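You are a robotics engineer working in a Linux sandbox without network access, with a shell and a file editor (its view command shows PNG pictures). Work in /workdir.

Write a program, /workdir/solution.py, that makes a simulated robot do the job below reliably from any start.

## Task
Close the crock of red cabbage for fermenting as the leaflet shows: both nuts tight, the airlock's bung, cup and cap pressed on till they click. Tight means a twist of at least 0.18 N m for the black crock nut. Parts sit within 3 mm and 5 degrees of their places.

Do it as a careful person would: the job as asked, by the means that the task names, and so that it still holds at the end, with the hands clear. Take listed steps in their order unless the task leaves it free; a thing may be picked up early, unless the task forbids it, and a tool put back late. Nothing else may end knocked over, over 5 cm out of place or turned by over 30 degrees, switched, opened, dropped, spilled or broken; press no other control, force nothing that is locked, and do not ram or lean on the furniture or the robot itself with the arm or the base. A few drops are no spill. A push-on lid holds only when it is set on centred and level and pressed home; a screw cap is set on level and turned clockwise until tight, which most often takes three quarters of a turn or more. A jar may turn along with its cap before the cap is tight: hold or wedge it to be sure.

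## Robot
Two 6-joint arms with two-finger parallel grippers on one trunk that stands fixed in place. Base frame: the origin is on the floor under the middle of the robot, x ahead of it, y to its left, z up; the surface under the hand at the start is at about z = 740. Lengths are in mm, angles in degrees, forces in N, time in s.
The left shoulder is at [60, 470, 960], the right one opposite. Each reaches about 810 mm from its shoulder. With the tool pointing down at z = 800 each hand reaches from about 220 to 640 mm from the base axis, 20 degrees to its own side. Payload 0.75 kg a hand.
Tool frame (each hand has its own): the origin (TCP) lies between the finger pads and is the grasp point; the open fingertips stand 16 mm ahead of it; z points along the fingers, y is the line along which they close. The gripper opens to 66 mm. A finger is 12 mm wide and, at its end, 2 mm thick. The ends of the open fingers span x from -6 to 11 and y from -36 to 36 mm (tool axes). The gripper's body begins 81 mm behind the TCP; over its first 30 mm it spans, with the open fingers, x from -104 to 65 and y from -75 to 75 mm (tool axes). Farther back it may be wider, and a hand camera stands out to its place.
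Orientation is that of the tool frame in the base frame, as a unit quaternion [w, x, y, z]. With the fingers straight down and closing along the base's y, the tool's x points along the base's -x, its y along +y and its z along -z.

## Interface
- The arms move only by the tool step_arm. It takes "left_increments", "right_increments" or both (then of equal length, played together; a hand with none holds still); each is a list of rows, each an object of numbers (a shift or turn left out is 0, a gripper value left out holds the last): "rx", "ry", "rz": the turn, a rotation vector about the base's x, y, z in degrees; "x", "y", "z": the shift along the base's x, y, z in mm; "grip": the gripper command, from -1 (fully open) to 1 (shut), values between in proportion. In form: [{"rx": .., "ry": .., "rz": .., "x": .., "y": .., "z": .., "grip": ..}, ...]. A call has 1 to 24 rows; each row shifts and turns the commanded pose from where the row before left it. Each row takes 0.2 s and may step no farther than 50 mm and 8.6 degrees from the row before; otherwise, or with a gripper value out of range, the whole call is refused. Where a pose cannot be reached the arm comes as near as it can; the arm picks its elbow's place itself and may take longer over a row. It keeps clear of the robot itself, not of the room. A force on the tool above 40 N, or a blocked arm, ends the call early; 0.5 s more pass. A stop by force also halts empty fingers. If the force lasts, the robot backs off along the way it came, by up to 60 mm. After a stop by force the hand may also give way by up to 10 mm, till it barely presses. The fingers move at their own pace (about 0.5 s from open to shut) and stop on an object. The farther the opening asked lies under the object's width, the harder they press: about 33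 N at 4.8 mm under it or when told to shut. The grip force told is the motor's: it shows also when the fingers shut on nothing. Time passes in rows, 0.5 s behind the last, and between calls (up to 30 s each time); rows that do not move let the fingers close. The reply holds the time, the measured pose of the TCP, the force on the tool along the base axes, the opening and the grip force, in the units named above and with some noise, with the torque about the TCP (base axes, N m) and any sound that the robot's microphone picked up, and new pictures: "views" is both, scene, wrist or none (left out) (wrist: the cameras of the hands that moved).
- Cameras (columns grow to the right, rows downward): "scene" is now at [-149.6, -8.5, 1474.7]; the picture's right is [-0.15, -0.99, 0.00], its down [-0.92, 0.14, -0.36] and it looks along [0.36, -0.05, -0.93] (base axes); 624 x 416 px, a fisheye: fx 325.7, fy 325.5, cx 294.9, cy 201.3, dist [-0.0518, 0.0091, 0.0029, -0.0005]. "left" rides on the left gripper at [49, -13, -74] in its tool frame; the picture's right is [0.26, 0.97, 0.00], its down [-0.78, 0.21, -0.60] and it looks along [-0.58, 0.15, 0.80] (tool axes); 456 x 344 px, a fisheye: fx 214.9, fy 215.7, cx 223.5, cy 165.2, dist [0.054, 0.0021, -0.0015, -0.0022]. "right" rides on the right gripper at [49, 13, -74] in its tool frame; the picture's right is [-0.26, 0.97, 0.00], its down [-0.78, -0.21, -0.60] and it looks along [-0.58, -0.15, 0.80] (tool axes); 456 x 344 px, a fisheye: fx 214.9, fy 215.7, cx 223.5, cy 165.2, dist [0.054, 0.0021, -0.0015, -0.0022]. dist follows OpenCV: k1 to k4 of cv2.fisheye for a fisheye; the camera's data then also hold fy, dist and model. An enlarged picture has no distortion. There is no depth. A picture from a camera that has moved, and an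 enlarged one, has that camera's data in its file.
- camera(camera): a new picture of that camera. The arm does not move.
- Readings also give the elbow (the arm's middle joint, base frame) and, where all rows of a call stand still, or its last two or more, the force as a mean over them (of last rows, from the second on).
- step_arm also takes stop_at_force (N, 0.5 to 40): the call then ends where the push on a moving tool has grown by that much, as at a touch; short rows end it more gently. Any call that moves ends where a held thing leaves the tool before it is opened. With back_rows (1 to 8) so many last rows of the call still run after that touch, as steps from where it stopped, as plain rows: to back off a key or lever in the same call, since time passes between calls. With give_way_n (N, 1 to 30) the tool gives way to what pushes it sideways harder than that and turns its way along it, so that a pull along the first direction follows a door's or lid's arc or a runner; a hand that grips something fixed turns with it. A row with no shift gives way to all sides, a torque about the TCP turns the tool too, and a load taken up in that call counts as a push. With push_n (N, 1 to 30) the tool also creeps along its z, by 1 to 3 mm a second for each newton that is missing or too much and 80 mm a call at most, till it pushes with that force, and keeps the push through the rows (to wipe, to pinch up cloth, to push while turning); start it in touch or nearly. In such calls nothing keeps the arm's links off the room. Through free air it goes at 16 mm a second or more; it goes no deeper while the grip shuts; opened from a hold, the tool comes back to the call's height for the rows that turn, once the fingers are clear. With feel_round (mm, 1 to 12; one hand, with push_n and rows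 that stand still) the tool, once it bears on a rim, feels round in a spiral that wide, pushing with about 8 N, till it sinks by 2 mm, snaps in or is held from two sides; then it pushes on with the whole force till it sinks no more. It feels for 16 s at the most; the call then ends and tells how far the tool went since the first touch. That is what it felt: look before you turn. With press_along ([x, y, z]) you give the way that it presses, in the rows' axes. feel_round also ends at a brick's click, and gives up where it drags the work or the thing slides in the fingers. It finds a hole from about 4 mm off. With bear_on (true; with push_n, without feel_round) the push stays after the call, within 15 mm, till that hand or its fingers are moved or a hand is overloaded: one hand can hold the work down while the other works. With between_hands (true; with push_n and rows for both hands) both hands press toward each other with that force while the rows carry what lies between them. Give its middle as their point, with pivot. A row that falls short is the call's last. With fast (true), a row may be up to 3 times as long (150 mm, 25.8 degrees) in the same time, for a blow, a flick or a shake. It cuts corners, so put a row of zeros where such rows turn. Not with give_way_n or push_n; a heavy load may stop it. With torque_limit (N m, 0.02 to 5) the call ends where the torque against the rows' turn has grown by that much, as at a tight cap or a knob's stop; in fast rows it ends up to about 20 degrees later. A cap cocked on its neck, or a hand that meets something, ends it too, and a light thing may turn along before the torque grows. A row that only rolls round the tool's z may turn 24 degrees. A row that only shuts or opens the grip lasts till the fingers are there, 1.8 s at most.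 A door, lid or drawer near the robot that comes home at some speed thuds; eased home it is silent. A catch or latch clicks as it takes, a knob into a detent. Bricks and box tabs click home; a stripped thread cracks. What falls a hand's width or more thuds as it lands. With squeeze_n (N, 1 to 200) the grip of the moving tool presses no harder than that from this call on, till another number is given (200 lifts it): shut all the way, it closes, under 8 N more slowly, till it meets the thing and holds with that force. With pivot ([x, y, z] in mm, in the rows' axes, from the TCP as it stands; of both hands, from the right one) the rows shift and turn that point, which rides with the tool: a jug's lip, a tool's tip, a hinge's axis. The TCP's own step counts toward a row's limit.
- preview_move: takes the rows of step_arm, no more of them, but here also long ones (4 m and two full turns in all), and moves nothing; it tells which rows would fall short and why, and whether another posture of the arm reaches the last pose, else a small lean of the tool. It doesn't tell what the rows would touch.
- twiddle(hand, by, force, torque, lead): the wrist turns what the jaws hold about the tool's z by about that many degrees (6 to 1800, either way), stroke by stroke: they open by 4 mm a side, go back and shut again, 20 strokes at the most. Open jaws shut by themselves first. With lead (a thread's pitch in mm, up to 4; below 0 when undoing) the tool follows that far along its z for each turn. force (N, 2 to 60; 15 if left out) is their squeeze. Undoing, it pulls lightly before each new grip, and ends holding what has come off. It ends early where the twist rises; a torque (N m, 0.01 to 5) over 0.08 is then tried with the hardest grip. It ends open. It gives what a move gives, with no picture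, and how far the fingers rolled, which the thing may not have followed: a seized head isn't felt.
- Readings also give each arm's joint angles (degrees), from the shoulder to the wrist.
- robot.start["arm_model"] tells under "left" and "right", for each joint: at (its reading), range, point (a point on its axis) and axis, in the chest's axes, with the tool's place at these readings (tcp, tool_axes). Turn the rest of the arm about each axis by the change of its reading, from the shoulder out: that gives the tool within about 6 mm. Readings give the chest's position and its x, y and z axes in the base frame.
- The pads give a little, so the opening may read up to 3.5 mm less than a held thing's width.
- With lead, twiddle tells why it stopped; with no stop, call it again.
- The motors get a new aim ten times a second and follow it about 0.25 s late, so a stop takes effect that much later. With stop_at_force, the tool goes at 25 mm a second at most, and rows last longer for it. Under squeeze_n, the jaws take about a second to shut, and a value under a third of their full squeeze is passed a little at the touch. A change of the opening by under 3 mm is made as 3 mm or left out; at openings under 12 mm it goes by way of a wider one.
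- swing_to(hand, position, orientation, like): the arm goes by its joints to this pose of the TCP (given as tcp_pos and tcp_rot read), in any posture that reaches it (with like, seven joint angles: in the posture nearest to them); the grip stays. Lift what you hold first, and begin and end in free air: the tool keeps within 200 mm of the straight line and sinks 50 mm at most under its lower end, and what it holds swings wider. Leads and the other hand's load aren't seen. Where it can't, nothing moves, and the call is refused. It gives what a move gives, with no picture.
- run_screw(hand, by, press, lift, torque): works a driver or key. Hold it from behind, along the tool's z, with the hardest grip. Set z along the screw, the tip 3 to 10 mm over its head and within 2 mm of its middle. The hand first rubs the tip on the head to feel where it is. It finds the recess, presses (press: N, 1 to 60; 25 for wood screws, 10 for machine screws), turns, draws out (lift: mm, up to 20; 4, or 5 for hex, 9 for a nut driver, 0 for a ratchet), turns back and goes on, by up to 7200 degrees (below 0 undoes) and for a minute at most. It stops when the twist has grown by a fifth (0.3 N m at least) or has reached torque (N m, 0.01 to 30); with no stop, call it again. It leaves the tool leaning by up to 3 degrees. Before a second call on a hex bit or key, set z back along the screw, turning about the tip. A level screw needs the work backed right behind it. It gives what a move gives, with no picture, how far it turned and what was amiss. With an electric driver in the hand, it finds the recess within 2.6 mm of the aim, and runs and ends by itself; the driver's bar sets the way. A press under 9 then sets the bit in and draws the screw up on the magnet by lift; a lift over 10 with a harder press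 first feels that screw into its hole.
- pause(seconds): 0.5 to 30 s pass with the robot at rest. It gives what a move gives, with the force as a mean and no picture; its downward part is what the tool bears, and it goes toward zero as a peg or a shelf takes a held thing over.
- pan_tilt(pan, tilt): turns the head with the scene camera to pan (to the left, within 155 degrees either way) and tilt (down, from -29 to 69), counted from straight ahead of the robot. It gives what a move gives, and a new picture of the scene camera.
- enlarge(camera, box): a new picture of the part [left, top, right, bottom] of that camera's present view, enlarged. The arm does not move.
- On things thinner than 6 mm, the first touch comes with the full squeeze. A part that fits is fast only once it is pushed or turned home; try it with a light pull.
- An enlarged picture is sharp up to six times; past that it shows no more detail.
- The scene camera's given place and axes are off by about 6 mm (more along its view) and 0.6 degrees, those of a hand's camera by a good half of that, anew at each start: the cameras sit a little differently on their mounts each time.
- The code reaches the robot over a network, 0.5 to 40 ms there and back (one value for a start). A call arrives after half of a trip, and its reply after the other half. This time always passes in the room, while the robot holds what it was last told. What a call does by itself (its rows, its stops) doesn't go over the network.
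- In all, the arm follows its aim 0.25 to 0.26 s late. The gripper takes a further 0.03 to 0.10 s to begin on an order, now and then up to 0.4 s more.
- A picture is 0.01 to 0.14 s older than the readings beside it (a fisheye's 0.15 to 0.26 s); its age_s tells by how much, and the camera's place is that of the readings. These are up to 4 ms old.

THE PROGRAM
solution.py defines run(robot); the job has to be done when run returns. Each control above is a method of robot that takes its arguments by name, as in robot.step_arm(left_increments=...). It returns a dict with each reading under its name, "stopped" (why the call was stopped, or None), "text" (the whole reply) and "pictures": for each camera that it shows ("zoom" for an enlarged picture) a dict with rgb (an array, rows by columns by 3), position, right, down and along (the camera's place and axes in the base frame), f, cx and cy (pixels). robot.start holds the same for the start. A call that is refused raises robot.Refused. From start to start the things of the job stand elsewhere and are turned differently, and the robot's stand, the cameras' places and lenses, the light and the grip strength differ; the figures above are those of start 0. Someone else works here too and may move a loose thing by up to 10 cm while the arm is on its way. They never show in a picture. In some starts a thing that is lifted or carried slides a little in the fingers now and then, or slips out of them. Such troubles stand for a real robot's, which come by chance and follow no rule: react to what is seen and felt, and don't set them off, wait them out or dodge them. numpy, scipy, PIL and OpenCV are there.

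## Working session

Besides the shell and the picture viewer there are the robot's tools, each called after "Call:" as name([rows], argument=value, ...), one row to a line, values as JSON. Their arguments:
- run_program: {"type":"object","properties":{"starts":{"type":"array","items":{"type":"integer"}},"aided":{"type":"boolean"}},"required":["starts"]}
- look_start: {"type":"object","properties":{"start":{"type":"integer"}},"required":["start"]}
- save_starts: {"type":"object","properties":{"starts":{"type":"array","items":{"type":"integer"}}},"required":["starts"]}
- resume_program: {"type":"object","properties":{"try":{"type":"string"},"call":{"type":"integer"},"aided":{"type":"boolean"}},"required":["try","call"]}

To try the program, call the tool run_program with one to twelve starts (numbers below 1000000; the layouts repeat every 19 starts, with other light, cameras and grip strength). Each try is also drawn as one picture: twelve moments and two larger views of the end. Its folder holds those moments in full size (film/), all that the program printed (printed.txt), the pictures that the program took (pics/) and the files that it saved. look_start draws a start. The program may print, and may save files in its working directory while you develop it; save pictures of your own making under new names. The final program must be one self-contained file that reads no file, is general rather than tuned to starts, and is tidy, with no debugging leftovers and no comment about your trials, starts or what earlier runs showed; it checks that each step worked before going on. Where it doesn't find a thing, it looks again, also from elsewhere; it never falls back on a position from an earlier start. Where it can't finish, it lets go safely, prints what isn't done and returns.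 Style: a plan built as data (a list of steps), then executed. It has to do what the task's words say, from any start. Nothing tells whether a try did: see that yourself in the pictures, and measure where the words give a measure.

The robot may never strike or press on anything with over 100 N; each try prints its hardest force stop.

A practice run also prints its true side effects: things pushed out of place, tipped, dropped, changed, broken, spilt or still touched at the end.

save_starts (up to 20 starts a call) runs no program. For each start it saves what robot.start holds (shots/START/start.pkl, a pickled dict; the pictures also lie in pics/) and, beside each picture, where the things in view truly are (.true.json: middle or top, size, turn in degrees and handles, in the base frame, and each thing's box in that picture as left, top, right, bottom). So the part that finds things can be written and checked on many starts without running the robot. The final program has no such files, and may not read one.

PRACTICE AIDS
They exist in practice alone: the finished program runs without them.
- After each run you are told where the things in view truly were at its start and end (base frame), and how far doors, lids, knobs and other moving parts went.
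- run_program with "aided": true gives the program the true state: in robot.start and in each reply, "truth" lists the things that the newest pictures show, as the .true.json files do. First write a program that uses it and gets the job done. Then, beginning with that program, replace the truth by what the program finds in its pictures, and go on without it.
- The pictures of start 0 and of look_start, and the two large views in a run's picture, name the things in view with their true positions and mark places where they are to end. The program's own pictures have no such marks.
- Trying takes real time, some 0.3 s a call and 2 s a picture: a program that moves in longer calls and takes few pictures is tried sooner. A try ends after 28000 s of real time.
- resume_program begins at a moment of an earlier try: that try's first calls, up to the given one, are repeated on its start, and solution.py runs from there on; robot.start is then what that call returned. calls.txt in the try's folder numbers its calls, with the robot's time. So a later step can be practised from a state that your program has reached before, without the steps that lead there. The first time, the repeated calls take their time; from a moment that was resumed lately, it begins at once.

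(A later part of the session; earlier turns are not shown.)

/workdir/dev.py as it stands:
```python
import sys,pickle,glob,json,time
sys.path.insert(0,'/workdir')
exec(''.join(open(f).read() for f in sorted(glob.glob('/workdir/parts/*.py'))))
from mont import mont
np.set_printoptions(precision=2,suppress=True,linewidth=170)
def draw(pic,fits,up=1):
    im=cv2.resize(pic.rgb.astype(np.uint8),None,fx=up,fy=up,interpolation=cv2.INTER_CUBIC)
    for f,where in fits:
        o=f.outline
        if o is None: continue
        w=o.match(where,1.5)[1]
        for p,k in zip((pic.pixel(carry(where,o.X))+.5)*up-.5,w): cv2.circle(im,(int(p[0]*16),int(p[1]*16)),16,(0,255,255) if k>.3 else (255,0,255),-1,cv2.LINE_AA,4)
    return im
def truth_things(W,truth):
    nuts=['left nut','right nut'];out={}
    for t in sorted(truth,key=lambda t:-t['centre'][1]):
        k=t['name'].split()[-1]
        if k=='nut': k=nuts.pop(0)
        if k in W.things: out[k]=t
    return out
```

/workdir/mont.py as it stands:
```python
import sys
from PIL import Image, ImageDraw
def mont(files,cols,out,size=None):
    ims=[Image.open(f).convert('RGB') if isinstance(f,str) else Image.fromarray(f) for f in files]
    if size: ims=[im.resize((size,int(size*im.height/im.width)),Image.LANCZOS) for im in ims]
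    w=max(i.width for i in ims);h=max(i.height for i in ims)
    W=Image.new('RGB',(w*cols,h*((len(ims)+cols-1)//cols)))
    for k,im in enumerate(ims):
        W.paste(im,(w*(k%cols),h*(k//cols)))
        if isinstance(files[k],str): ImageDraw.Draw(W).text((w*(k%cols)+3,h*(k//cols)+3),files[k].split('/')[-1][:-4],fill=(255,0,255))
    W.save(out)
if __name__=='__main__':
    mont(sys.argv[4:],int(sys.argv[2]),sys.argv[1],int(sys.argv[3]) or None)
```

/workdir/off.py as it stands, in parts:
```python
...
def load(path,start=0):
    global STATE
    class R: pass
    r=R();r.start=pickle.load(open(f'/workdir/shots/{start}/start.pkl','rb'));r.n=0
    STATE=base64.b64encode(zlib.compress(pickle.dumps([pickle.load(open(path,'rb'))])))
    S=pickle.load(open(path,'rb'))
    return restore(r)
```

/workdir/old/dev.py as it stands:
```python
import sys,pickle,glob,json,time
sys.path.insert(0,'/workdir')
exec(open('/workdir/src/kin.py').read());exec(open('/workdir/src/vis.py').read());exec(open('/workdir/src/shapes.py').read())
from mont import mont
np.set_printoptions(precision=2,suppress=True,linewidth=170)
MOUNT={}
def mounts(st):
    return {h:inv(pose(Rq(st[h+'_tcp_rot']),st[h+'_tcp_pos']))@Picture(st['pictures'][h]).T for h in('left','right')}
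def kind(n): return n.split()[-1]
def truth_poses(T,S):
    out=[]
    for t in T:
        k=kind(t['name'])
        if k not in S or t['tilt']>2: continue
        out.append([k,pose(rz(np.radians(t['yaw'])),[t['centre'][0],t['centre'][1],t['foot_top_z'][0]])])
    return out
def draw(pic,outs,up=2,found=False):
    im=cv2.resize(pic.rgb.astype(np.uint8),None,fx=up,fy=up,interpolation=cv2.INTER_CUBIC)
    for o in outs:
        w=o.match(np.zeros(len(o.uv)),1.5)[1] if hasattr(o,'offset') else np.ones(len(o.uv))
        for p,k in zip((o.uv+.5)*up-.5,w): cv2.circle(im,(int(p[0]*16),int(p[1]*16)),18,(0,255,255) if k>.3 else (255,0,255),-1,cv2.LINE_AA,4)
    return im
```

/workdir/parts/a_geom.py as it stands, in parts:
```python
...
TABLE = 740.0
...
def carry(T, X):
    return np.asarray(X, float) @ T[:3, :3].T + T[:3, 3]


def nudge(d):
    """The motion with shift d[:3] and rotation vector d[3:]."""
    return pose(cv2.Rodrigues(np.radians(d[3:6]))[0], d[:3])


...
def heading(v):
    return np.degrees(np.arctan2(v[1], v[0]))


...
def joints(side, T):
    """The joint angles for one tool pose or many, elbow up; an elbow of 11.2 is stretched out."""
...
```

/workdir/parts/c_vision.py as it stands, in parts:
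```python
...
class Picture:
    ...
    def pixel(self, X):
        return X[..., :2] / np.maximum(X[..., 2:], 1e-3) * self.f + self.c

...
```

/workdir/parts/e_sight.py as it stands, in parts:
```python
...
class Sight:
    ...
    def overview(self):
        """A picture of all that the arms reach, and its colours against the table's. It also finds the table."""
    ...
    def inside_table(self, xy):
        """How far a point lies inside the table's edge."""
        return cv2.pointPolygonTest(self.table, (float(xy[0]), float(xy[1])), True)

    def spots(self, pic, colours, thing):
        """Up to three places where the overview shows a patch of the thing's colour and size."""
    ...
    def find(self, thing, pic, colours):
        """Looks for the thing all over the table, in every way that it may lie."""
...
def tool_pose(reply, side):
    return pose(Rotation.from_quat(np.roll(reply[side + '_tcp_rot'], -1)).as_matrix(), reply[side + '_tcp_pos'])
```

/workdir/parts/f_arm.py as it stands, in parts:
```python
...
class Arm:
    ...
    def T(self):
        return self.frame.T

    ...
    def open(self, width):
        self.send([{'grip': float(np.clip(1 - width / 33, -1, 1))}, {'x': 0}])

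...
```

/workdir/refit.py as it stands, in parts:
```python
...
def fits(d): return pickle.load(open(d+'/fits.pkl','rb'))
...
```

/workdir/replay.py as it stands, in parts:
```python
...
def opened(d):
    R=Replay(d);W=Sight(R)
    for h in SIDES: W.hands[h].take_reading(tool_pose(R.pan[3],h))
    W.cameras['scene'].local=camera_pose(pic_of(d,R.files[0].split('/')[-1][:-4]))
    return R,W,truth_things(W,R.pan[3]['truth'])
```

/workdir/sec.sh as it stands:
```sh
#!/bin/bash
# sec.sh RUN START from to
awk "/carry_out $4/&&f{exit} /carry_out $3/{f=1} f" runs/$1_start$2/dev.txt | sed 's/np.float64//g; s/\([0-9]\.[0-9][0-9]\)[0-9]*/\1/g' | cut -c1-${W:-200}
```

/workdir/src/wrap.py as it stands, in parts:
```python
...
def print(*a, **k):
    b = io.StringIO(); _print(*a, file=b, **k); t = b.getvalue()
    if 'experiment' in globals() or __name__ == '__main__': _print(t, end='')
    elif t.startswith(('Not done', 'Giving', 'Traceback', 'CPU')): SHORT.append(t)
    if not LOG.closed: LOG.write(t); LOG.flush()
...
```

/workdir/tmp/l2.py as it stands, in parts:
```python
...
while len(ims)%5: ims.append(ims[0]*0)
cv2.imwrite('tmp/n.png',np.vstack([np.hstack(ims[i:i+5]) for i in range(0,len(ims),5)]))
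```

```bash
cd /workdir && W=230 ./sec.sh 041 1004 'float' 'xx' | head -24; echo ......; W=200 ./sec.sh 041 1007 'float' 'xx' | head -70
```

```text
>> 1372 carry_out float
>> 1372 survey 
   v1376 scene lea:0.85(5.2,0.0) CRO:0.59(1.8,0.0) cap:0.82(2.0,0.0) hol:0.82(0.9,0.0)
   v1378 scene CRO:0.66(0.3,0.1) cro:0.61(0.3,0.1) pre:0.00 wei:0.00 gas:0.00 lid:0.77(0.5,0.0) lef:0.80(0.3,0.0) rig:0.80(0.6,0.0) bun:0.75(0.4,0.1) cup:0.56(1.4,0.8)
   vs truth: crock [-1, 0, 0] t0/0; press [-2, 1, 0] t0/0; weight [-2, 0, 0] t1/0; gasket [-1, 0, 0] t0/0; lid [-2, 0, 0] t0/0; float UNKNOWN; nut [-1, 0, 0] t1/0; nut [-2, 0, 0] t0/0; bung [-2, 1, -1] t1/1; cup [-1, 0, 0] t1/1; c
Trouble: the float is not found
>> 1378 recover 
>> 1380 survey 
   v1381 scene lea:0.85(5.1,0.0) CRO:0.59(2.1,0.0) cap:0.82(1.9,0.0) hol:0.83(0.9,0.0)
   v1383 scene CRO:0.69(0.2,0.1) cro:0.62(0.6,0.1) pre:0.00 wei:0.00 gas:0.00 lid:0.75(0.4,0.0) lef:0.78(0.2,0.1) rig:0.80(0.3,0.0) bun:0.68(0.2,0.1) cup:0.57(1.9,0.1)
   vs truth: crock [-1, 0, 0] t0/0; press [-2, 1, 0] t0/0; weight [-2, 0, 0] t1/0; gasket [-1, 0, 0] t0/0; lid [-2, 0, 0] t0/0; float UNKNOWN; nut [-1, 0, 0] t1/0; nut [-2, 0, 0] t0/0; bung [-2, 1, -1] t1/1; cup [0, 0, 0] t1/1; ca
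Trouble: the float is not found
>> 1383 recover 
>> 1385 survey 
   v1386 scene lea:0.85(4.9,0.0) CRO:0.55(1.4,0.0) cap:0.82(1.8,0.0) hol:0.83(1.0,0.0)
   v1388 scene CRO:0.69(0.3,0.1) cro:0.62(0.6,0.1) pre:0.00 wei:0.00 gas:0.00 lid:0.75(0.4,0.0) lef:0.80(0.3,0.0) rig:0.80(0.3,0.0) bun:0.71(0.1,0.1) cup:0.57(1.8,0.0)
   vs truth: crock [-1, 0, 0] t0/0; press [-2, 1, 0] t0/0; weight [-2, 0, 0] t1/0; gasket [-1, 0, 0] t0/0; lid [-2, 0, 0] t0/0; float UNKNOWN; nut [-1, 0, 0] t1/0; nut [-2, 0, 0] t0/0; bung [-2, 1, -1] t1/1; cup [0, 0, 0] t1/1; ca
Trouble: the float is not found
>> 1388 recover 
>> 1390 survey 
   v1391 scene lea:0.85(4.8,0.0) CRO:0.56(1.7,0.0) cap:0.82(1.7,0.0) hol:0.83(0.9,0.0)
   v1393 scene CRO:0.70(0.3,0.0) cro:0.62(0.7,0.1) pre:0.00 wei:0.00 gas:0.00 lid:0.75(0.3,0.0) lef:0.80(0.2,0.0) rig:0.81(0.3,0.0) bun:0.71(0.0,0.0) cup:0.57(1.7,0.0)
   vs truth: crock [-1, 0, 0] t0/0; press [-2, 1, 0] t0/0; weight [-2, 0, 0] t1/0; gasket [-1, 0, 0] t0/0; lid [-2, 0, 0] t0/0; float UNKNOWN; nut [-1, 0, 0] t1/0; nut [-2, 0, 0] t0/0; bung [-2, 1, -1] t1/1; cup [0, 0, 0] t1/1; ca
Trouble: the float is not found
......
>> 1262 carry_out float
>> 1262 survey 
   v1266 scene lea:0.83(5.4,0.0) CRO:0.64(1.7,0.2) cap:0.81(2.2,0.0) flo:0.78(0.4,0.0) hol:0.78(9.4,2.2)
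   v1267 scene CRO:0.65(0.4,0.1) cro:0.46(0.3,0.1) pre:0.00 wei:0.00 gas:0.86(2.8,0.0) lid:0.78(0.3,0.0) lef:0.81(1.6,0.1) rig:0.77(1.4,0.0) bun:0.70(0.6,0.2) cup:0.59(0.6,1.6)
   vs truth: crock [-2, 5, 0] t0/0; press [-2, 4, 0] t0/0; weight [-1, 5, 0] t0/0; gasket [-2, 5, 0] t0/0; lid [-2, 5, 0] t0/0; float [-2, 3, 0] t0/0; nut [-2, 5, 0] t0/0; nut [-1, 5, 0] t1/0; bung [-
>> 1267 pick right float
   v1272 right flo:0.87(1.3,0.6)
   v1275 right flo:0.86(0.3,0.5)
   v1281 right flo:0.66(0.5,0.5)
gripped float 20.9 33.5
   v1291 right flo:0.53(2.7,1.5)
   vs truth: float [-1, 3, 2] t1/0 @[305.0, -202.0, 802.0] [783.0, 821.0]
   [1293 step_arm] right hand out of reach, approached as far as the arm can: row 16 (row 16: joint 5 at its end (1 is at the shoulder); short by 16.0 mm and 0.0 degrees)
Trouble: the right hand falls short by 55 mm
>> 1301 recover 
   [1307 step_arm] right hand out of reach, approached as far as the arm can: row 14 (row 14: the arm would meet the robot's body; short by 7.0 mm and 1.0 degrees)
   [1308 step_arm] right hand out of reach, approached as far as the arm can: row 1 (row 1: the arm would meet the robot's body; short by 12.0 mm and 1.0 degrees)
   [1309 step_arm] right hand out of reach, approached as far as the arm can: row 2 (row 2: the arm would meet the robot's body; short by 5.0 mm and 1.0 degrees)
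   [1310 step_arm] right hand out of reach, approached as far as the arm can: row 12 (row 12: joint 4 at its end (1 is at the shoulder); short by 3.0 mm and 4.0 degrees)
   [1311 step_arm] right hand out of reach, approached as far as the arm can: row 6 (row 6: the arm would meet the robot's body; short by 5.0 mm and 2.0 degrees)
   [1312 step_arm] right hand out of reach, approached as far as the arm can: row 1 (row 1: the arm would meet the robot's body; short by 10.0 mm and 2.0 degrees)
>> 1312 survey 
   vs truth: crock [-2, 5, 0] t0/0; press [-2, 4, 0] t0/0; weight [-1, 5, 0] t0/0; gasket [-2, 5, 0] t0/0; lid [-2, 5, 0] t0/0; float [-2, -2, 1] t48/49; nut [-2, 5, 0] t0/0; nut [-1, 5, 0] t1/0; bung
Trouble: swing_to is refused: it found no way there; nothing moved
>> 1312 recover 
   [1314 step_arm] right hand out of reach, approached as far as the arm can: row 1 (row 1: the arm would meet the robot's body; short by 40.0 mm and 7.0 degrees)
   [1315 step_arm] right hand out of reach, approached as far as the arm can: row 1 (row 1: the arm would meet the robot's body; short by 3.0 mm and 5.0 degrees)
   [1316 step_arm] right hand out of reach, approached as far as the arm can: row 2 (row 2: the arm can't take that pose from this posture; short by 6.0 mm and 7.0 degrees)
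   [1317 step_arm] right hand out of reach, approached as far as the arm can: row 2 (row 2: the arm can't take that pose from this posture; short by 14.0 mm and 7.0 degrees)
   [1318 step_arm] right hand out of reach, approached as far as the arm can: row 2 (row 2: the arm can't take that pose from this posture; short by 25.0 mm and 7.0 degrees)
   [1319 step_arm] right hand out of reach, approached as far as the arm can: row 2 (row 2: the arm would meet the robot's body; short by 31.0 mm and 7.0 degrees)
   [1320 step_arm] right hand out of reach, approached as far as the arm can: row 2 (row 2: the arm can't take that pose from this posture; short by 26.0 mm and 5.0 degrees)
>> 1320 set_down right
Trouble: swing_to is refused: it found no way there; nothing moved
>> 1320 recover 
   [1322 step_arm] right hand out of reach, approached as far as the arm can: row 1 (row 1: the arm would meet the robot's body; short by 38.0 mm and 4.0 degrees)
   [1323 step_arm] right hand out of reach, approached as far as the arm can: row 1 (row 1: the arm would meet the robot's body; short by 39.0 mm and 4.0 degrees)
   [1324 step_arm] right hand out of reach, approached as far as the arm can: row 2 (row 2: joint 6 at its end (1 is at the shoulder); short by 9.0 mm and 2.0 degrees)
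   [1330 step_arm] right hand out of reach, approached as far as the arm can: row 13 (row 13: joint 5 at its end (1 is at the shoulder); short by 24.0 mm and 2.0 degrees)
   [1331 step_arm] right hand out of reach, approached as far as the arm can: row 1 (row 1: joint 5 at its end (1 is at the shoulder); short by 11.0 mm and 0.0 degrees)
>> 1331 survey 
   vs truth: crock [-2, 5, 0] t0/0; press [-2, 4, 0] t0/0; weight [-1, 5, 0] t0/0; gasket [-2, 5, 0] t0/0; lid [-2, 5, 0] t0/0; float [-1, -3, 1] t49/50; nut [-2, 5, 0] t0/0; nut [-1, 5, 0] t1/0; bung
Trouble: swing_to is refused: it found no way there; nothing moved
>> 1331 recover 
>> 1332 set_down right
Trouble: swing_to is refused: it found no way there; nothing moved
>> 1332 recover 
>> 1333 survey 
   vs truth: crock [-2, 5, 0] t0/0; press [-2, 4, 0] t0/0; weight [-1, 5, 0] t0/0; gasket [-2, 5, 0] t0/0; lid [-2, 5, 0] t0/0; float [-1, -3, 2] t49/50; nut [-2, 5, 0] t0/0; nut [-1, 5, 0] t1/0; bung
Trouble: swing_to is refused: it found no way there; nothing moved
>> 1333 recover 
>> 1334 set_down right
Trouble: swing_to is refused: it found no way there; nothing moved
Giving up: too many tries
>> 1334 withdraw 
>> 1334 recover 
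>> 1335 set_down right
>> 1335 survey 
   vs truth: crock [-2, 5, 0] t0/0; press [-2, 4, 0] t0/0; weight [-1, 5, 0] t0/0; gasket [-2, 5, 0] t0/0; lid [-2, 5, 0] t0/0; float [-1, -3, 1] t49/50; nut [-2, 5, 0] t0/0; nut [-1, 5, 0] t1/0; bung
Trouble: swing_to is refused: it found no way there; nothing moved
>> 1335 recover 
>> 1336 withdraw 
>> 1336 recover 
>> 1337 set_down right
>> 1337 survey 
   vs truth: crock [-2, 5, 0] t0/0; press [-2, 4, 0] t0/0; weight [-1, 5, 0] t0/0; gasket [-2, 5, 0] t0/0; lid [-2, 5, 0] t0/0; float [0, -3, 1] t49/50; nut [-2, 5, 0] t0/0; nut [-1, 5, 0] t1/0; bung 
Trouble: swing_to is refused: it found no way there; nothing moved
>> 1337 recover 
>> 1338 set_down right
Trouble: swing_to is refused: it found no way there; nothing moved
```

```bash
cd /workdir && cat > tmp/l4.py <<'EOF'
from replay import *
R,W,TT=opened('runs/041_start1004');pic,col=W.overview();print(W.table,W.inside_table(TT['float']['centre']))
it=W.inside_table;W.inside_table=lambda X:99
for k in ('leaflet','crock','lid','press'): W.find(W.things[k],pic,col)
print([(round(v,2),X,round(it(X))) for v,X in W.spots(pic,col,W.things['float'])])
im=pic.rgb.astype(np.uint8).copy()
uv=pic.pixel(carry(inv(W.cameras['scene'].T),np.c_[W.table,[TABLE]*4]));im=cv2.resize(im,None,fx=2,fy=2);cv2.polylines(im,[np.int32(uv*2+.5)],1,(255,0,255))
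cv2.imwrite('tmp/n.png',im[200:600,...,::-1] if 0 else im[150:650,:,::-1])
EOF
./py tmp/l4.py; grep -c "float UNKNOWN" runs/041_start1004/dev.txt; grep -c survey runs/041_start1004/dev.txt
```

```text
[[ 229.8  -264.59]
 [ 770.65 -267.13]
 [ 773.91  428.28]
 [ 233.07  430.82]] -8.451810708291646
[(np.float32(0.66), array([350. , 432.5, 760. ]), -2), (np.float32(0.55), array([322.5, 102.5, 760. ]), 91), (np.float32(0.51), array([290., 110., 760.]), 58)]
23
23
```

View /workdir/tmp/n.png

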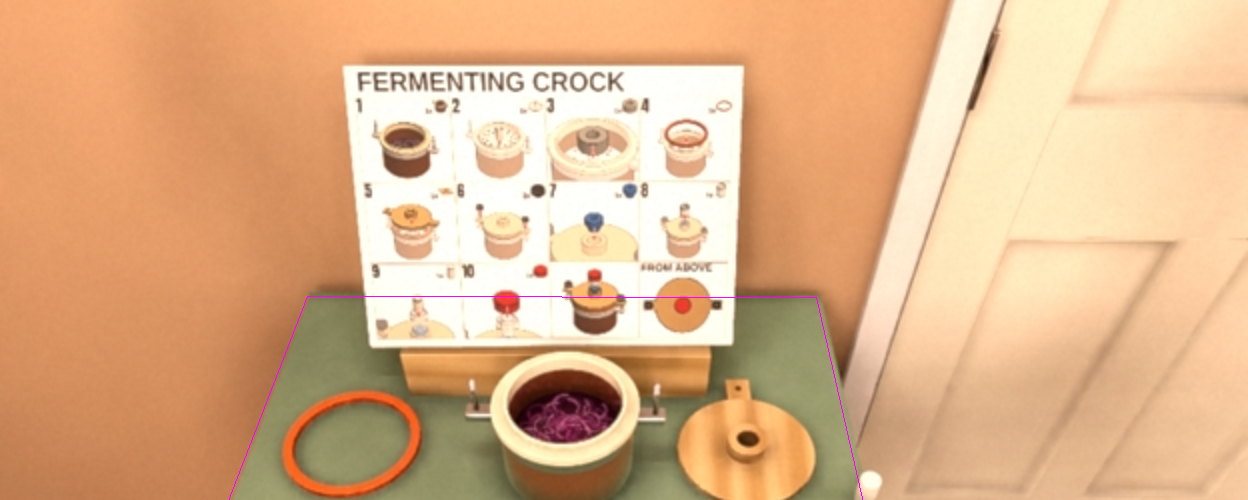

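```bash
cd /workdir && grep -h -i -E "stopped|thud" runs/03[5-9]_*/dev.txt runs/041_*/dev.txt | grep -v Trouble | grep -v "out of reach" | cut -c1-200 | sort | awk '{$1=""; print}' | sed 's/[0-9.]\+/N/g' | sort | uniq -c | sort -rn | head; grep -l -E "left the|leaves|slipped" runs/03[5-9]_*/dev.txt runs/041_*/dev.txt; echo; W=210 ./sec.sh 041 1013 'gasket' 'xx' | grep -v "^   v[0-9]* \(left\|right\) \(gas\|cro\)" | sed -n '14,100p'
```

```text
     12  step_arm] stopped in row N (right hand): the force on the tool passed its limit at N N (the readings are from after the stop); the commanded pose is now the measured one
      5  step_arm] stopped in row N (left hand): the held thing left the tool; the commanded pose is now the measured one
      3  step_arm] stopped in row N (left hand): the arm was blocked (hand on something outside); the commanded pose is now the measured one
      2  step_arm] heard: thud
      1  step_arm] stopped in row N (right hand): the arm was blocked; the commanded pose is now the measured one
      1  step_arm] stopped in row N (right hand): the arm was blocked (hand on something outside); the commanded pose is now the measured one
      1  step_arm] stopped in row N (left hand): the force on the tool passed its limit at N N (the readings are from after the stop); the commanded pose is now the measured one
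      1  step_arm] stopped in row N (left hand): the arm was blocked; the commanded pose is now the measured one
      1  step_arm] heard: thud, thud
runs/037_start12/dev.txt
runs/037_start4/dev.txt
runs/038_start2/dev.txt
runs/038_start5/dev.txt
runs/041_start1000/dev.txt

   v0261 left CRO:0.68(1.7,0.2)
   vs truth: crock [-3, 7, 0] t0/0 @[473.0, 79.0, 806.0] [740.0, 873.0]; gasket [-2, 7, 2] t7/7 @[470.0, 78.0, 883.0] [866.0, 900.0]
>> 262 check left gasket
offset [-1.35  0.38 20.76  0.35  0.77 -0.16]
   v0263 scene gas:0.86(1.9,0.1) CRO:0.74(0.4,0.1)
   v0265 left CRO:0.72(0.4,0.1)
   vs truth: crock [-3, 7, 0] t0/0 @[473.0, 79.0, 806.0] [740.0, 873.0]; gasket [-3, 8, 1] t1/1 @[472.0, 79.0, 864.0] [859.0, 870.0]
>> 272 check left gasket
offset [-0.16 -0.58 14.52 -0.51 -0.33  0.11]
   v0273 scene gas:0.85(0.8,0.2) CRO:0.71(0.4,0.1)
   v0275 left CRO:0.62(0.4,0.1)
   vs truth: crock [-3, 7, 0] t0/0 @[473.0, 79.0, 806.0] [740.0, 873.0]; gasket [-3, 8, 1] t1/1 @[473.0, 78.0, 858.0] [853.0, 864.0]
>> 284 check left gasket
offset [ 0.47  1.15  7.67 -0.6  -0.9   0.3 ]
   v0285 scene gas:0.86(1.4,0.2) CRO:0.66(1.1,0.1)
   v0287 left CRO:0.58(0.3,0.1)
   vs truth: crock [-3, 7, 0] t0/0 @[473.0, 79.0, 806.0] [740.0, 873.0]; gasket [-2, 8, 0] t1/1 @[473.0, 80.0, 852.0] [845.0, 859.0]
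>> 287 leave left gasket
laid gasket [  1.34  -0.21 101.17  -0.13  -0.44 -59.71] [(0.62), (0.60)]
   vs truth: crock [-3, 7, 0] t0/0 @[473.0, 79.0, 806.0] [740.0, 873.0]; gasket [-3, 6, 0] t0/0 @[473.0, 80.0, 844.0] [840.0, 849.0]
>> 292 carry_out lid
>> 292 survey 
   v0296 scene lea:0.14 CRO:0.77(1.7,0.2) lid:0.76(1.4,0.0) cap:0.83(1.5,0.0) bun:0.61(2.4,0.1) lef:0.88(0.7,0.0) rig:0.88(1.1,0.1) flo:0.63(0.7,0.1) cup:0.86(0.4,0.0) hol:0.00
   v0297 scene lea:0.24
   v0299 scene hol:0.84(3.8,0.0)
   v0300 scene CRO:0.57(0.9,0.2) cro:0.64(1.5,0.1) pre:0.92(1.1,0.1) wei:0.55(6.4,0.6) gas:0.76(2.4,0.1)
   vs truth: crock [-3, 8, 0] t0/0; press [-3, 7, 0] t0/0; weight [-3, 7, 1] t1/0; gasket [-2, 8, 0] t0/0; lid [-2, 7, 0] t0/0; float [0, 5, 0] t0/0; nut [-3, 6, 0] t0/0; nut [-3, 5, 0] t0/0; bung [-3, 6, 0] t0
>> 300 pick right lid
   v0306 right lid:0.88(1.0,0.6)
   v0309 right lid:0.88(0.3,0.1)
   v0316 right lid:0.88(0.3,0.1)
gripped lid 44.1 26.9
   v0320 right lid:0.83(0.9,0.1)
   vs truth: lid [-2, 7, 0] t0/0 @[498.0, -149.0, 795.0] [780.0, 809.0]
   MOVED leaflet [690.0, -27.0, 943.0] -> [691.0, -22.0, 943.0] between 321 and 322
>> 325 check right lid
offset [ -3.48  -9.34  67.86 -26.1    7.71   0.11]
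   v0326 scene lid:0.47(2.8,0.5) CRO:0.63(0.2,0.1)
   v0327 right lid:0.87(8.8,26.4)
   v0328 right CRO:0.00
   vs truth: crock [-3, 7, 0] t0/0 @[473.0, 79.0, 806.0] [740.0, 873.0]; lid [-5, 7, 1] t27/27 @[473.0, 76.0, 928.0] [858.0, 999.0]
   MOVED crock [473.0, 79.0, 806.0] -> [471.0, 82.0, 806.0] between 328 and 329
   MOVED press [474.0, 79.0, 816.0] -> [472.0, 82.0, 816.0] between 328 and 329
   MOVED weight [474.0, 79.0, 812.0] -> [471.0, 82.0, 812.0] between 328 and 329
   MOVED gasket [473.0, 80.0, 844.0] -> [471.0, 83.0, 844.0] between 328 and 329
>> 330 check right lid
offset [-0.2  -0.31 40.68  0.06 -0.11 -0.14]
   v0331 scene lid:0.31 CRO:0.36
   v0332 right lid:0.55(0.4,0.6)
   v0333 right CRO:0.00
   vs truth: crock [-1, 4, 0] t0/0 @[471.0, 82.0, 806.0] [740.0, 873.0]; lid [-3, 6, 0] t0/1 @[473.0, 80.0, 903.0] [887.0, 919.0]
>> 338 check right lid
offset [-0.9  -0.43 29.74  0.25  0.01 -0.05]
   v0339 scene lid:0.23 CRO:0.38
   v0340 right lid:0.60(0.2,0.3)
   v0341 right CRO:0.00
   vs truth: crock [-1, 4, 0] t0/0 @[471.0, 82.0, 806.0] [740.0, 873.0]; lid [-3, 6, 1] t0/1 @[472.0, 80.0, 892.0] [876.0, 908.0]
>> 353 check right lid
offset [-2.09  1.73 25.8   1.23 -0.2   0.52]
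   v0354 scene lid:0.29 CRO:0.31
   v0355 right lid:0.59(0.2,0.2)
   v0356 right CRO:0.00
   vs truth: crock [-1, 4, 0] t0/0 @[471.0, 82.0, 806.0] [740.0, 873.0]; lid [-3, 6, 1] t1/0 @[471.0, 82.0, 888.0] [873.0, 903.0]
>> 358 check right lid
offset [ 0.29 -5.22 59.83 -0.21  0.27  3.47]
   v0359 scene lid:0.35 CRO:0.51(4.3,3.4)
   v0360 right lid:0.54(0.2,0.1)
   v0361 right CRO:0.00
   vs truth: crock [-3, 7, 0] t0/0 @[471.0, 82.0, 806.0] [740.0, 873.0]; lid [-3, 6, 1] t0/1 @[471.0, 78.0, 922.0] [905.0, 939.0]
>> 363 check right lid
offset [ 0.14  1.48 46.88  0.44 -0.52 -0.16]
   v0364 scene lid:0.35 CRO:0.49(1.1,0.0)
   v0365 right lid:0.48(0.1,0.1)
   v0366 right CRO:0.00
   vs truth: crock [-3, 7, 0] t0/0 @[471.0, 82.0, 806.0] [740.0, 873.0]; lid [-3, 6, 0] t1/0 @[471.0, 85.0, 910.0] [895.0, 924.0]
>> 371 check right lid
offset [-2.17  0.1  30.41 -0.31  0.17  0.14]
   v0372 scene lid:0.27 CRO:0.48(1.1,0.1)
   v0373 right lid:0.57(0.2,0.1)
   v0374 right CRO:0.00
   vs truth: crock [-4, 7, 0] t0/0 @[471.0, 82.0, 806.0] [740.0, 873.0]; lid [-4, 6, 0] t0/1 @[469.0, 84.0, 893.0] [876.0, 910.0]
>> 389 check right lid
offset [-1.33  1.97 24.52  0.8  -0.27  0.2 ]
   v0390 scene lid:0.34 CRO:0.46(1.7,0.1)
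   v0391 right lid:0.54(0.2,0.1)
   v0392 right CRO:0.00
   vs truth: crock [-4, 7, 0] t0/0 @[471.0, 82.0, 806.0] [740.0, 873.0]; lid [-3, 5, 0] t1/0 @[469.0, 86.0, 887.0] [873.0, 901.0]
```

View /workdir/runs/041_start1013/film.png

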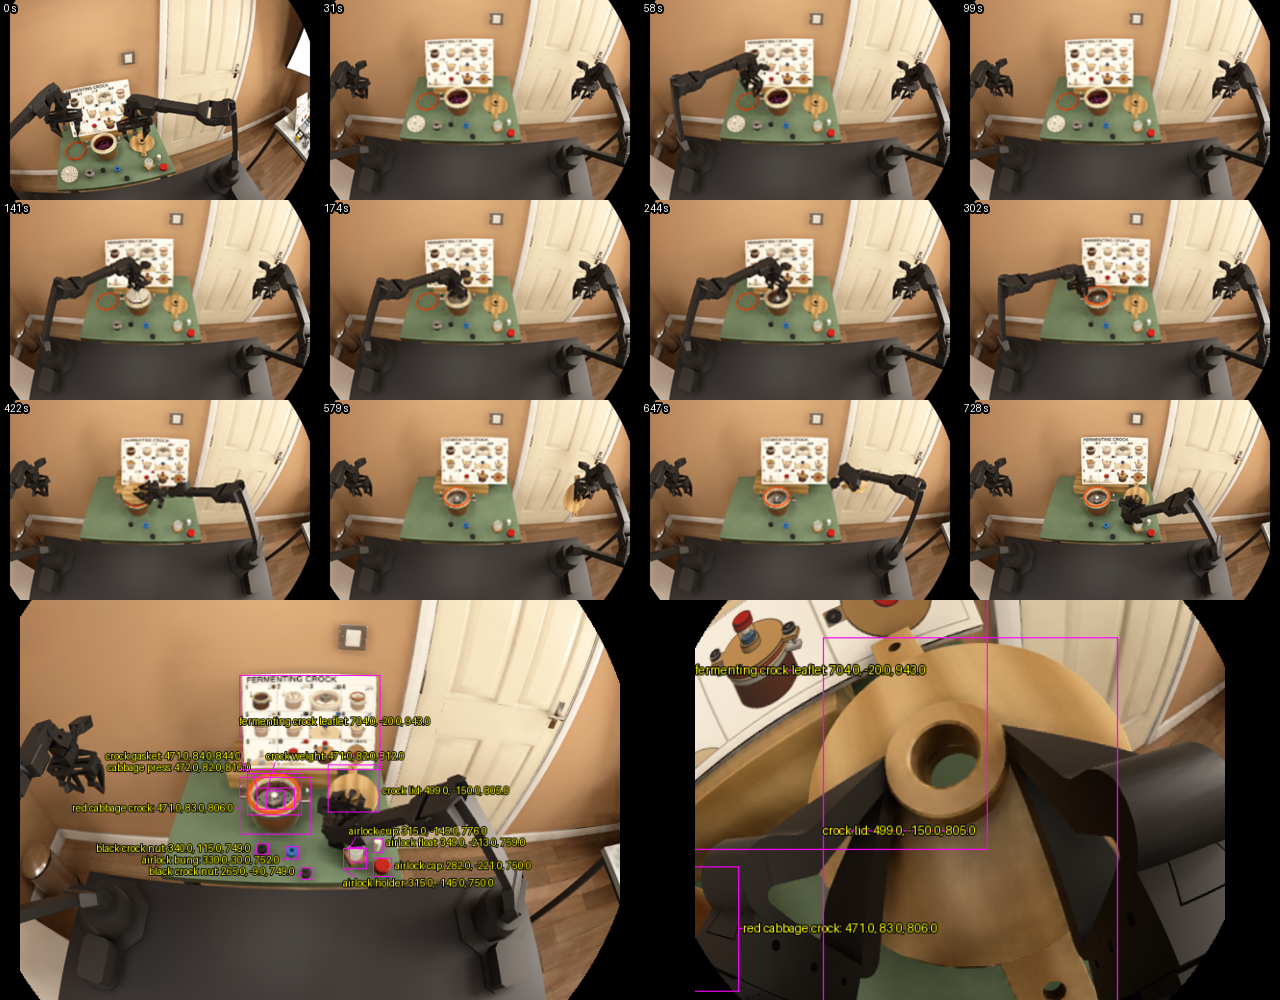

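```bash
cd /workdir && cat > tmp/l4.py <<'EOF'
from replay import *
R,W,TT=opened('runs/041_start1013');pic,col=W.overview();L=W.things['leaflet']
print([(round(v,2),X) for v,X in W.spots(pic,col,L)],W.find(L,pic,col),L.T[:3,3],heading(L.T[:3,0]))
R.lo,R.hi=296,299
print([(l[0],l[2]) for l in R.zooms if 296<=l[0]<=299])
pic,col=W.overview()
print([(round(v,2),X) for v,X in W.spots(pic,col,L)])
_f=fit_shape
ims=[]
def fit_shape(p,s,w,S,o=()):
    f=_f(p,s,w,S,o);print(round(f.quality,2),f.nudge);ims.append(draw(p,[(f,w@nudge(f.nudge))]));return f
print(W.find(L,pic,col),L.T[:3,3])
cv2.imwrite('tmp/n.png',np.hstack(ims[:4])[...,::-1])
EOF
./py tmp/l4.py
```

```text
[(np.float32(0.38), array([617.5, 100. , 940. ]))] True [678.5   87.98 740.  ] -91.20616503390158
[(296, {'camera': 'scene', 'box': [100, 149, 491, 292]}), (297, {'camera': 'scene', 'box': [194, 84, 345, 202]}), (298, {'camera': 'scene', 'box': [190, 72, 395, 223]}), (299, {'camera': 'scene', 'box': [291, 210, 404, 323]})]
[(np.float32(0.46), array([617.5,  15. , 940. ]))]
True [693.09 -13.88 739.99]Traceback (most recent call last):
  File "/workdir/tmp/l4.py", line 13, in <module>
    cv2.imwrite('tmp/n.png',np.hstack(ims[:4])[...,::-1])
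                            ~~~~~~~~~^^^^^^^^^
    return _nx.concatenate(arrs, 1, dtype=dtype, casting=casting)
           ~~~~~~~~~~~~~~~^^^^^^^^^^^^^^^^^^^^^^^^^^^^^^^^^^^^^^^
ValueError: need at least one array to concatenate
```

View /workdir/tmp/n.png

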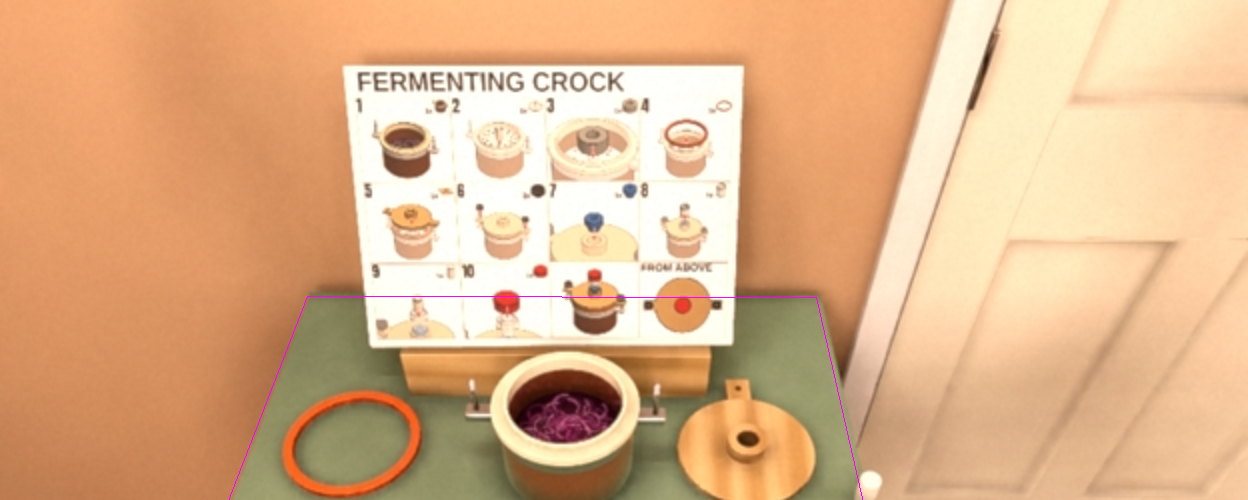

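```bash
cd /workdir && cat > tmp/l4.py <<'EOF'
from refit import *
d='runs/041_start1013';F=fits(d)
for f in F:
    if f['n'] in(296,300,316,320,326):
        s=f['snap']['things'];print(f['n'],f['name'],[(k,s[k][0][:3,3],round(heading(s[k][0][:3,0]))) for k in('leaflet','lid') if k in s]) if f['name'] in('lid',) or f['n']==300 and f['name']=='gasket' else 0
L=pickle.load(open(d+'/log.pkl','rb'))
for l in L:
    if 317<=l[0]<=326 and 'right_tcp_pos' in l[3]:
        print(l[0],l[1],l[3]['right_tcp_pos'],l[3]['right_force'])
        if l[0]==322: print(np.cumsum([[r.get(k,0) for k in('x','y','z','rz')] for r in l[2]['right_increments']],0).round(0).tolist())
    if l[0]==320: print([t for t in l[3]['truth'] if 'leaflet' in t['name'] or 'lid' in t['name']])
EOF
./py tmp/l4.py; ls runs/041_start1013/pics | grep -E "^(29|30|31|32)" | tr '\n' ' '; python3 mont.py tmp/m.png 3 600 runs/041_start1013/p0306.jpg runs/041_start1013/p0320.jpg runs/041_start1013/p0297.jpg
```

```text
296 lid [('leaflet', array([688.  , -17.33, 740.05]), -90), ('lid', array([ 495.25, -144.17,  739.79]), -6)]
300 gasket [('leaflet', array([688.05, -17.37, 740.05]), -89), ('lid', array([ 495.27, -144.26,  739.78]), -6)]
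316 lid [('leaflet', array([687.92, -17.68, 740.05]), -90), ('lid', array([ 495.07, -144.52,  739.77]), -6)]
320 lid [('leaflet', array([687.88, -17.73, 740.05]), -90), ('lid', array([ 495.26, -141.18,  780.19]), -6)]
326 lid [('leaflet', array([687.89, -17.73, 740.05]), -90), ('lid', array([466.28,  75.41, 915.54]), 91)]
317 step_arm [487.7, -140.7, 765.5] [-0.6, -0.2, 3.0]
318 step_arm [487.5, -141.1, 765.4] [-4.9, -7.1, 3.7]
319 step_arm [488.5, -139.5, 806.3] [6.9, 7.9, -7.1]
[{'name': 'crock lid', 'centre': [498.0, -149.0, 795.0], 'size': [220.0, 156.0, 28.0], 'yaw': -7.0, 'tilt': 0, 'foot_top_z': [780.0, 809.0]}, {'name': 'fermenting crock leaflet', 'centre': [690.0, -27.0, 943.0], 'size': [420.0, 193.0, 265.0], 'yaw': -91.0, 'tilt': 0, 'foot_top_z': [810.0, 1075.0]}]
321 swing_to [488.2, -139.8, 806.8] [7.4, 8.4, -7.2]
322 step_arm [485.4, -141.5, 1062.3] [-2.0, -2.2, -5.6]
[[0.0, 0.0, 0.0, -0.0], [0.0, 0.0, 0.0, -0.0], [-0.0, -1.0, 16.0, -0.0], [-1.0, -1.0, 31.0, -0.0], [-1.0, -2.0, 46.0, -0.0], [-0.0, -1.0, 63.0, -0.0], [-1.0, -2.0, 78.0, -0.0], [-1.0, -2.0, 93.0, -0.0], [-2.0, -3.0, 108.0, -0.0], [-3.0, -4.0, 123.0, -0.0], [-3.0, -5.0, 138.0, -0.0], [-4.0, -6.0, 153.0, -0.0], [-4.0, -7.0, 168.0, -0.0], [-5.0, -7.0, 183.0, -1.0], [-5.0, -8.0, 198.0, -1.0], [-6.0, -9.0, 213.0, -1.0], [-7.0, -10.0, 228.0, -1.0], [-7.0, -11.0, 243.0, -1.0], [-8.0, -12.0, 258.0, -1.0], [-8.0, -11.0, 258.0, -1.0], [-8.0, -11.0, 257.0, -1.0], [-8.0, -10.0, 257.0, -2.0], [-8.0, -10.0, 256.0, -3.0], [-8.0, -9.0, 256.0, -3.0]]
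323 step_arm [471.4, -53.0, 1028.1] [-5.1, -5.4, -2.7]
324 step_arm [454.2, 46.6, 1049.6] [-9.1, -11.3, -5.8]
325 step_arm [467.9, 72.7, 936.4] [-1.9, -3.5, 4.3]
293_zoom.json 293_zoom.png 294_zoom.json 294_zoom.png 295_zoom.json 295_zoom.png 297_zoom.json 297_zoom.png 298_zoom.json 298_zoom.png 299_zoom.json 299_zoom.png 307_zoom.json 307_zoom.png 308_zoom.json 308_zoom.png 309_zoom.json 309_zoom.png 320_zoom.json 320_zoom.png 321_zoom.json 321_zoom.png 322_zoom.json 322_zoom.png 325_zoom.json 325_zoom.png 327_zoom.json 327_zoom.png 
```

View /workdir/tmp/m.png

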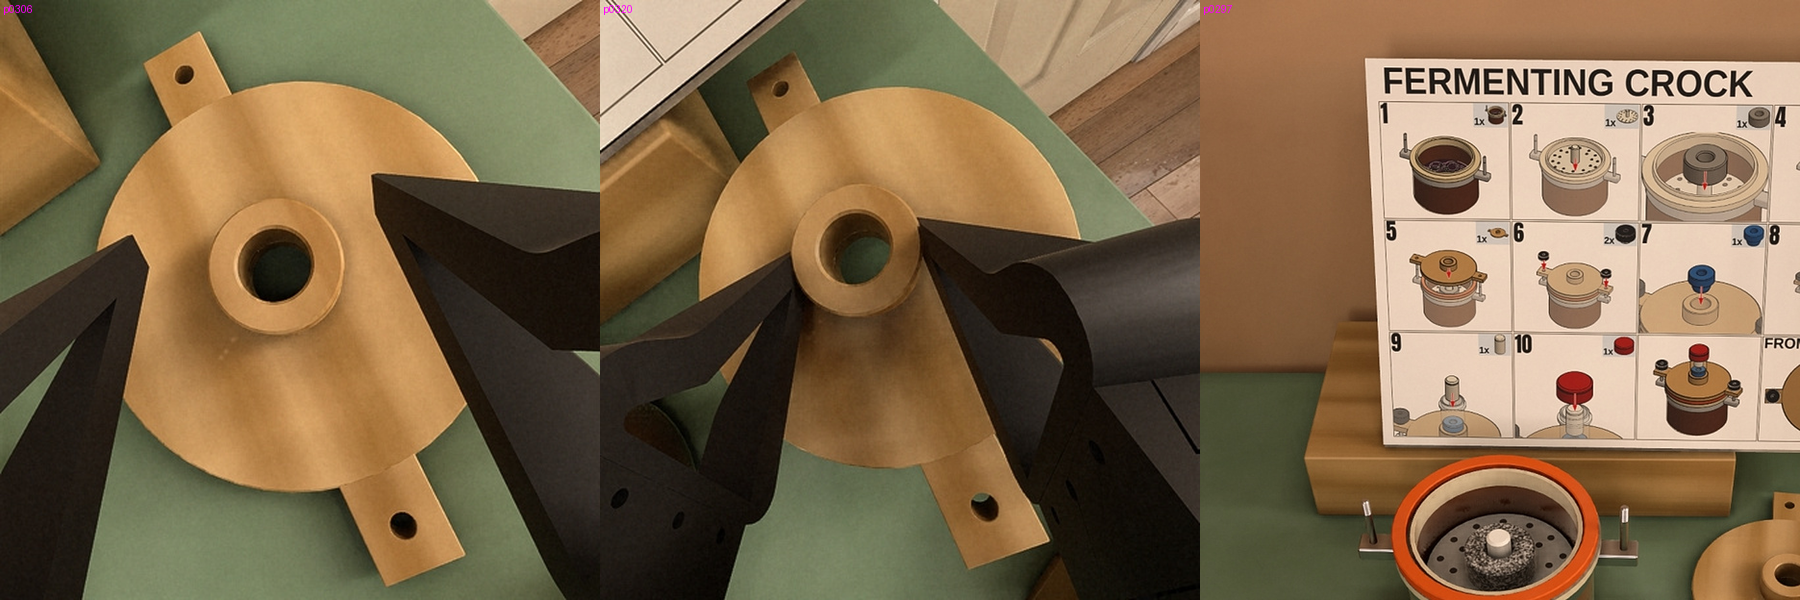

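```bash
cd /workdir && grep -v -E "^   v[0-9]|^offset|check right" runs/041_start1013/dev.txt | sed -n '/does not go into/,$p' | cut -c1-190 | head -24; cat > tmp/l4.py <<'EOF'
from refit import *
d='runs/041_start1007'
L=pickle.load(open(d+'/log.pkl','rb'))
for l in L:
    if 1290<=l[0]<=1312 and 'right_tcp_pos' in l[3]:
        print(l[0],l[1],len(l[2].get('right_increments',[])),l[3]['right_tcp_pos'],l[3]['right_joint angles'],joints('right',tool_pose(l[3],'right')).round(0))
print([(j['range']) for j in L[0][3].get('arm_model',W.robot.start['arm_model'])['right']['joints']] if 'joints' in W.robot.start['arm_model']['right'] else W.robot.start['arm_model']['right'])
EOF
./py tmp/l4.py
```

```text
Trouble: the lid does not go into its place
>> 497 recover 
>> 499 survey 
   vs truth: crock [-4, 5, 0] t0/0; press [-4, 6, 0] t0/0; weight [-3, 6, 1] t1/0; gasket [-3, 5, 0] t0/0; lid [1, 4, 2] t85/85; float [-3, 4, 0] t0/0; nut [-4, 5, 0] t0/0; nut [-4, 5, 0] t0
Trouble: with this hold on the lid, its place is out of reach
>> 505 recover 
>> 506 set_down right
   MOVED leaflet [691.0, -22.0, 943.0] -> [703.0, -20.0, 943.0] between 508 and 509
   [513 step_arm] stopped in row 3 (right hand): the force on the tool passed its limit at 41 N (the readings are from after the stop); the commanded pose is now the measured one
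Trouble: the right arm was stopped: stopped in row 3 (right hand): the force on the tool passed its limit at 41 N (the readings are from after the stop); the commanded pose is now the measur
>> 513 recover 
>> 516 survey 
   vs truth: crock [-4, 5, 0] t0/0; press [-4, 5, 0] t0/0; weight [-4, 5, 0] t1/0; gasket [-3, 5, 0] t0/0; lid [0, 5, 3] t82/67; float [-3, 4, 0] t0/0; nut [-4, 5, 0] t0/0; nut [-4, 5, 0] t0
Trouble: with this hold on the lid, its place is out of reach
>> 522 recover 
>> 523 set_down right
   [527 step_arm] stopped in row 3 (right hand): the force on the tool passed its limit at 44 N (the readings are from after the stop); the commanded pose is now the measured one
Trouble: the right arm was stopped: stopped in row 3 (right hand): the force on the tool passed its limit at 44 N (the readings are from after the stop); the commanded pose is now the measur
>> 527 recover 
>> 529 survey 
   vs truth: crock [-4, 5, 0] t0/0; press [-4, 5, 0] t0/0; weight [-4, 5, 0] t1/0; gasket [-3, 5, 0] t0/0; lid [0, 5, 2] t82/68; float [-4, 3, 0] t0/0; nut [-4, 4, 0] t0/0; nut [-5, 5, 0] t0
Trouble: with this hold on the lid, its place is out of reach
>> 535 recover 
>> 536 set_down right
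1290 step_arm 8 [314.5, -197.9, 823.9] [39.7, 44.7, 0.0, 78.9, 13.7, 99.5, 16.1] [ 40.  45.  79.  14. 100.  16.]
1292 swing_to 0 [314.3, -197.9, 824.1] [39.7, 44.7, 0.0, 79.0, 13.7, 99.5, 16.2] [ 40.  45.  79.  14. 100.  16.]
1293 step_arm 24 [311.8, -199.8, 1013.3] [39.7, 29.9, 0.0, 66.8, 16.7, 125.2, 23.9] [ 40.  30.  67.  17. 125.  24.]
1294 step_arm 24 [480.5, -34.8, 1017.1] [34.5, 29.0, 0.0, 70.9, 48.9, 53.1, 98.0] [35. 29. 71. 49. 53. 98.]
1295 step_arm 2 [480.4, -34.9, 1017.2] [34.5, 29.0, 0.0, 71.0, 48.9, 53.1, 98.0] [35. 29. 71. 49. 53. 98.]
1296 step_arm 7 [507.0, 0.9, 1043.1] [40.8, 29.0, 0.0, 67.9, 34.0, 35.1, 130.8] [ 41.  29.  68.  34.  35. 131.]
1297 step_arm 5 [516.7, -25.5, 1013.9] [40.2, 30.6, 0.0, 65.6, 19.3, 42.1, 146.4] [ 40.  31.  66.  19.  42. 147.]
1298 step_arm 5 [493.1, -13.4, 1000.1] [39.8, 33.0, 0.0, 63.2, 28.9, 50.0, 134.2] [ 40.  33.  63.  29.  50. 134.]
1299 step_arm 5 [500.7, -11.3, 996.5] [39.8, 33.2, 0.0, 64.4, 29.5, 46.0, 134.7] [ 40.  33.  64.  30.  46. 135.]
1300 step_arm 5 [498.0, -21.0, 994.9] [39.8, 30.9, 0.0, 68.4, 28.0, 43.7, 136.6] [ 40.  31.  68.  28.  44. 137.]
1301 step_arm 5 [480.1, -36.1, 997.5] [39.8, 25.7, 0.0, 76.6, 29.5, 40.6, 134.2] [ 40.  26.  77.  29.  41. 134.]
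1302 step_arm 0 [480.0, -36.2, 997.5] [39.8, 25.7, 0.0, 76.7, 29.5, 40.6, 134.2] [ 40.  26.  77.  29.  41. 134.]
1303 step_arm 9 [468.6, -65.8, 1064.6] [39.7, 15.3, 0.0, 81.0, 22.5, 40.4, 145.1] [ 40.  15.  81.  23.  40. 145.]
1304 step_arm 7 [441.1, -79.6, 1016.8] [39.3, 14.2, 0.0, 89.6, 27.7, 40.7, 134.1] [ 39.  14.  90.  28.  41. 134.]
1305 step_arm 11 [409.2, -115.2, 1000.3] [39.4, 5.1, 0.0, 106.8, 32.6, 29.3, 132.9] [ 39.   5. 107.  32.  29. 133.]
1306 step_arm 17 [323.6, -224.1, 941.3] [37.5, -14.2, 0.0, 141.9, 51.7, 12.7, 119.7] [ 38. -14. 142.  51.  13. 120.]
1307 step_arm 24 [270.4, -307.4, 898.9] [40.4, -27.5, 0.0, 164.1, 46.5, -5.0, 149.3] [  40.  -28.  164. -133.    5.  -32.]
1308 step_arm 12 [270.2, -307.5, 898.9] [40.4, -27.6, 0.0, 164.2, 46.3, -5.0, 149.4] [  40.  -28.  164. -132.    5.  -32.]
1309 step_arm 24 [270.8, -307.8, 899.6] [40.3, -27.6, 0.0, 164.3, 43.9, -5.3, 152.2] [  40.  -28.  164. -136.    5.  -28.]
1310 step_arm 24 [205.3, -298.9, 878.5] [50.7, -30.5, 0.0, 161.4, 176.3, -19.6, 88.1] [ 51. -31. 161.  -3.  20. -92.]
1311 step_arm 24 [202.6, -317.1, 878.7] [52.4, -37.9, 0.0, 168.1, 157.7, -15.1, 107.2] [ 52. -38. 168. -21.  15. -74.]
1312 step_arm 11 [202.5, -317.2, 878.6] [52.4, -38.0, 0.0, 168.1, 157.7, -15.1, 107.2] [ 52. -38. 168. -21.  15. -74.]
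{'at': [35.56, 5.24, 0.0, 82.7, -0.02, 92.77, 35.44], 'range': [[-175.0, 175.0], [-104.0, 70.0], [0.0, 0.0], [2.0, 178.0], [-175.0, 175.0], [-105.0, 126.0], [-175.0, 175.0]], 'point': [[60.0, -470.0, -48.0], [60.0, -470.0, 0.0], [60.0, -470.0, 0.0], [130.5, -419.6, 293.3], [293.1, -303.3, 300.5], [374.4, -245.2, 304.1], [373.4, -246.0, 199.4]], 'axis': [[0.0, 0.0, 1.0], [-0.5816, 0.8135, 0.0], [0.0, 0.0, 0.0], [-0.5816, 0.8135, 0.0], [0.813, 0.5812, 0.036], [-0.5816, 0.8135, -0.0004], [-0.0097, -0.0075, -0.9999]], 'slides': [False, False, False, False, False, False, False], 'tcp': [372.5, -246.7, 104.4], 'tool_axes': [[-1.0, -0.0012, 0.0089], [-0.0013, 1.0, -0.0074], [-0.0089, -0.0075, -0.9999]]}
```

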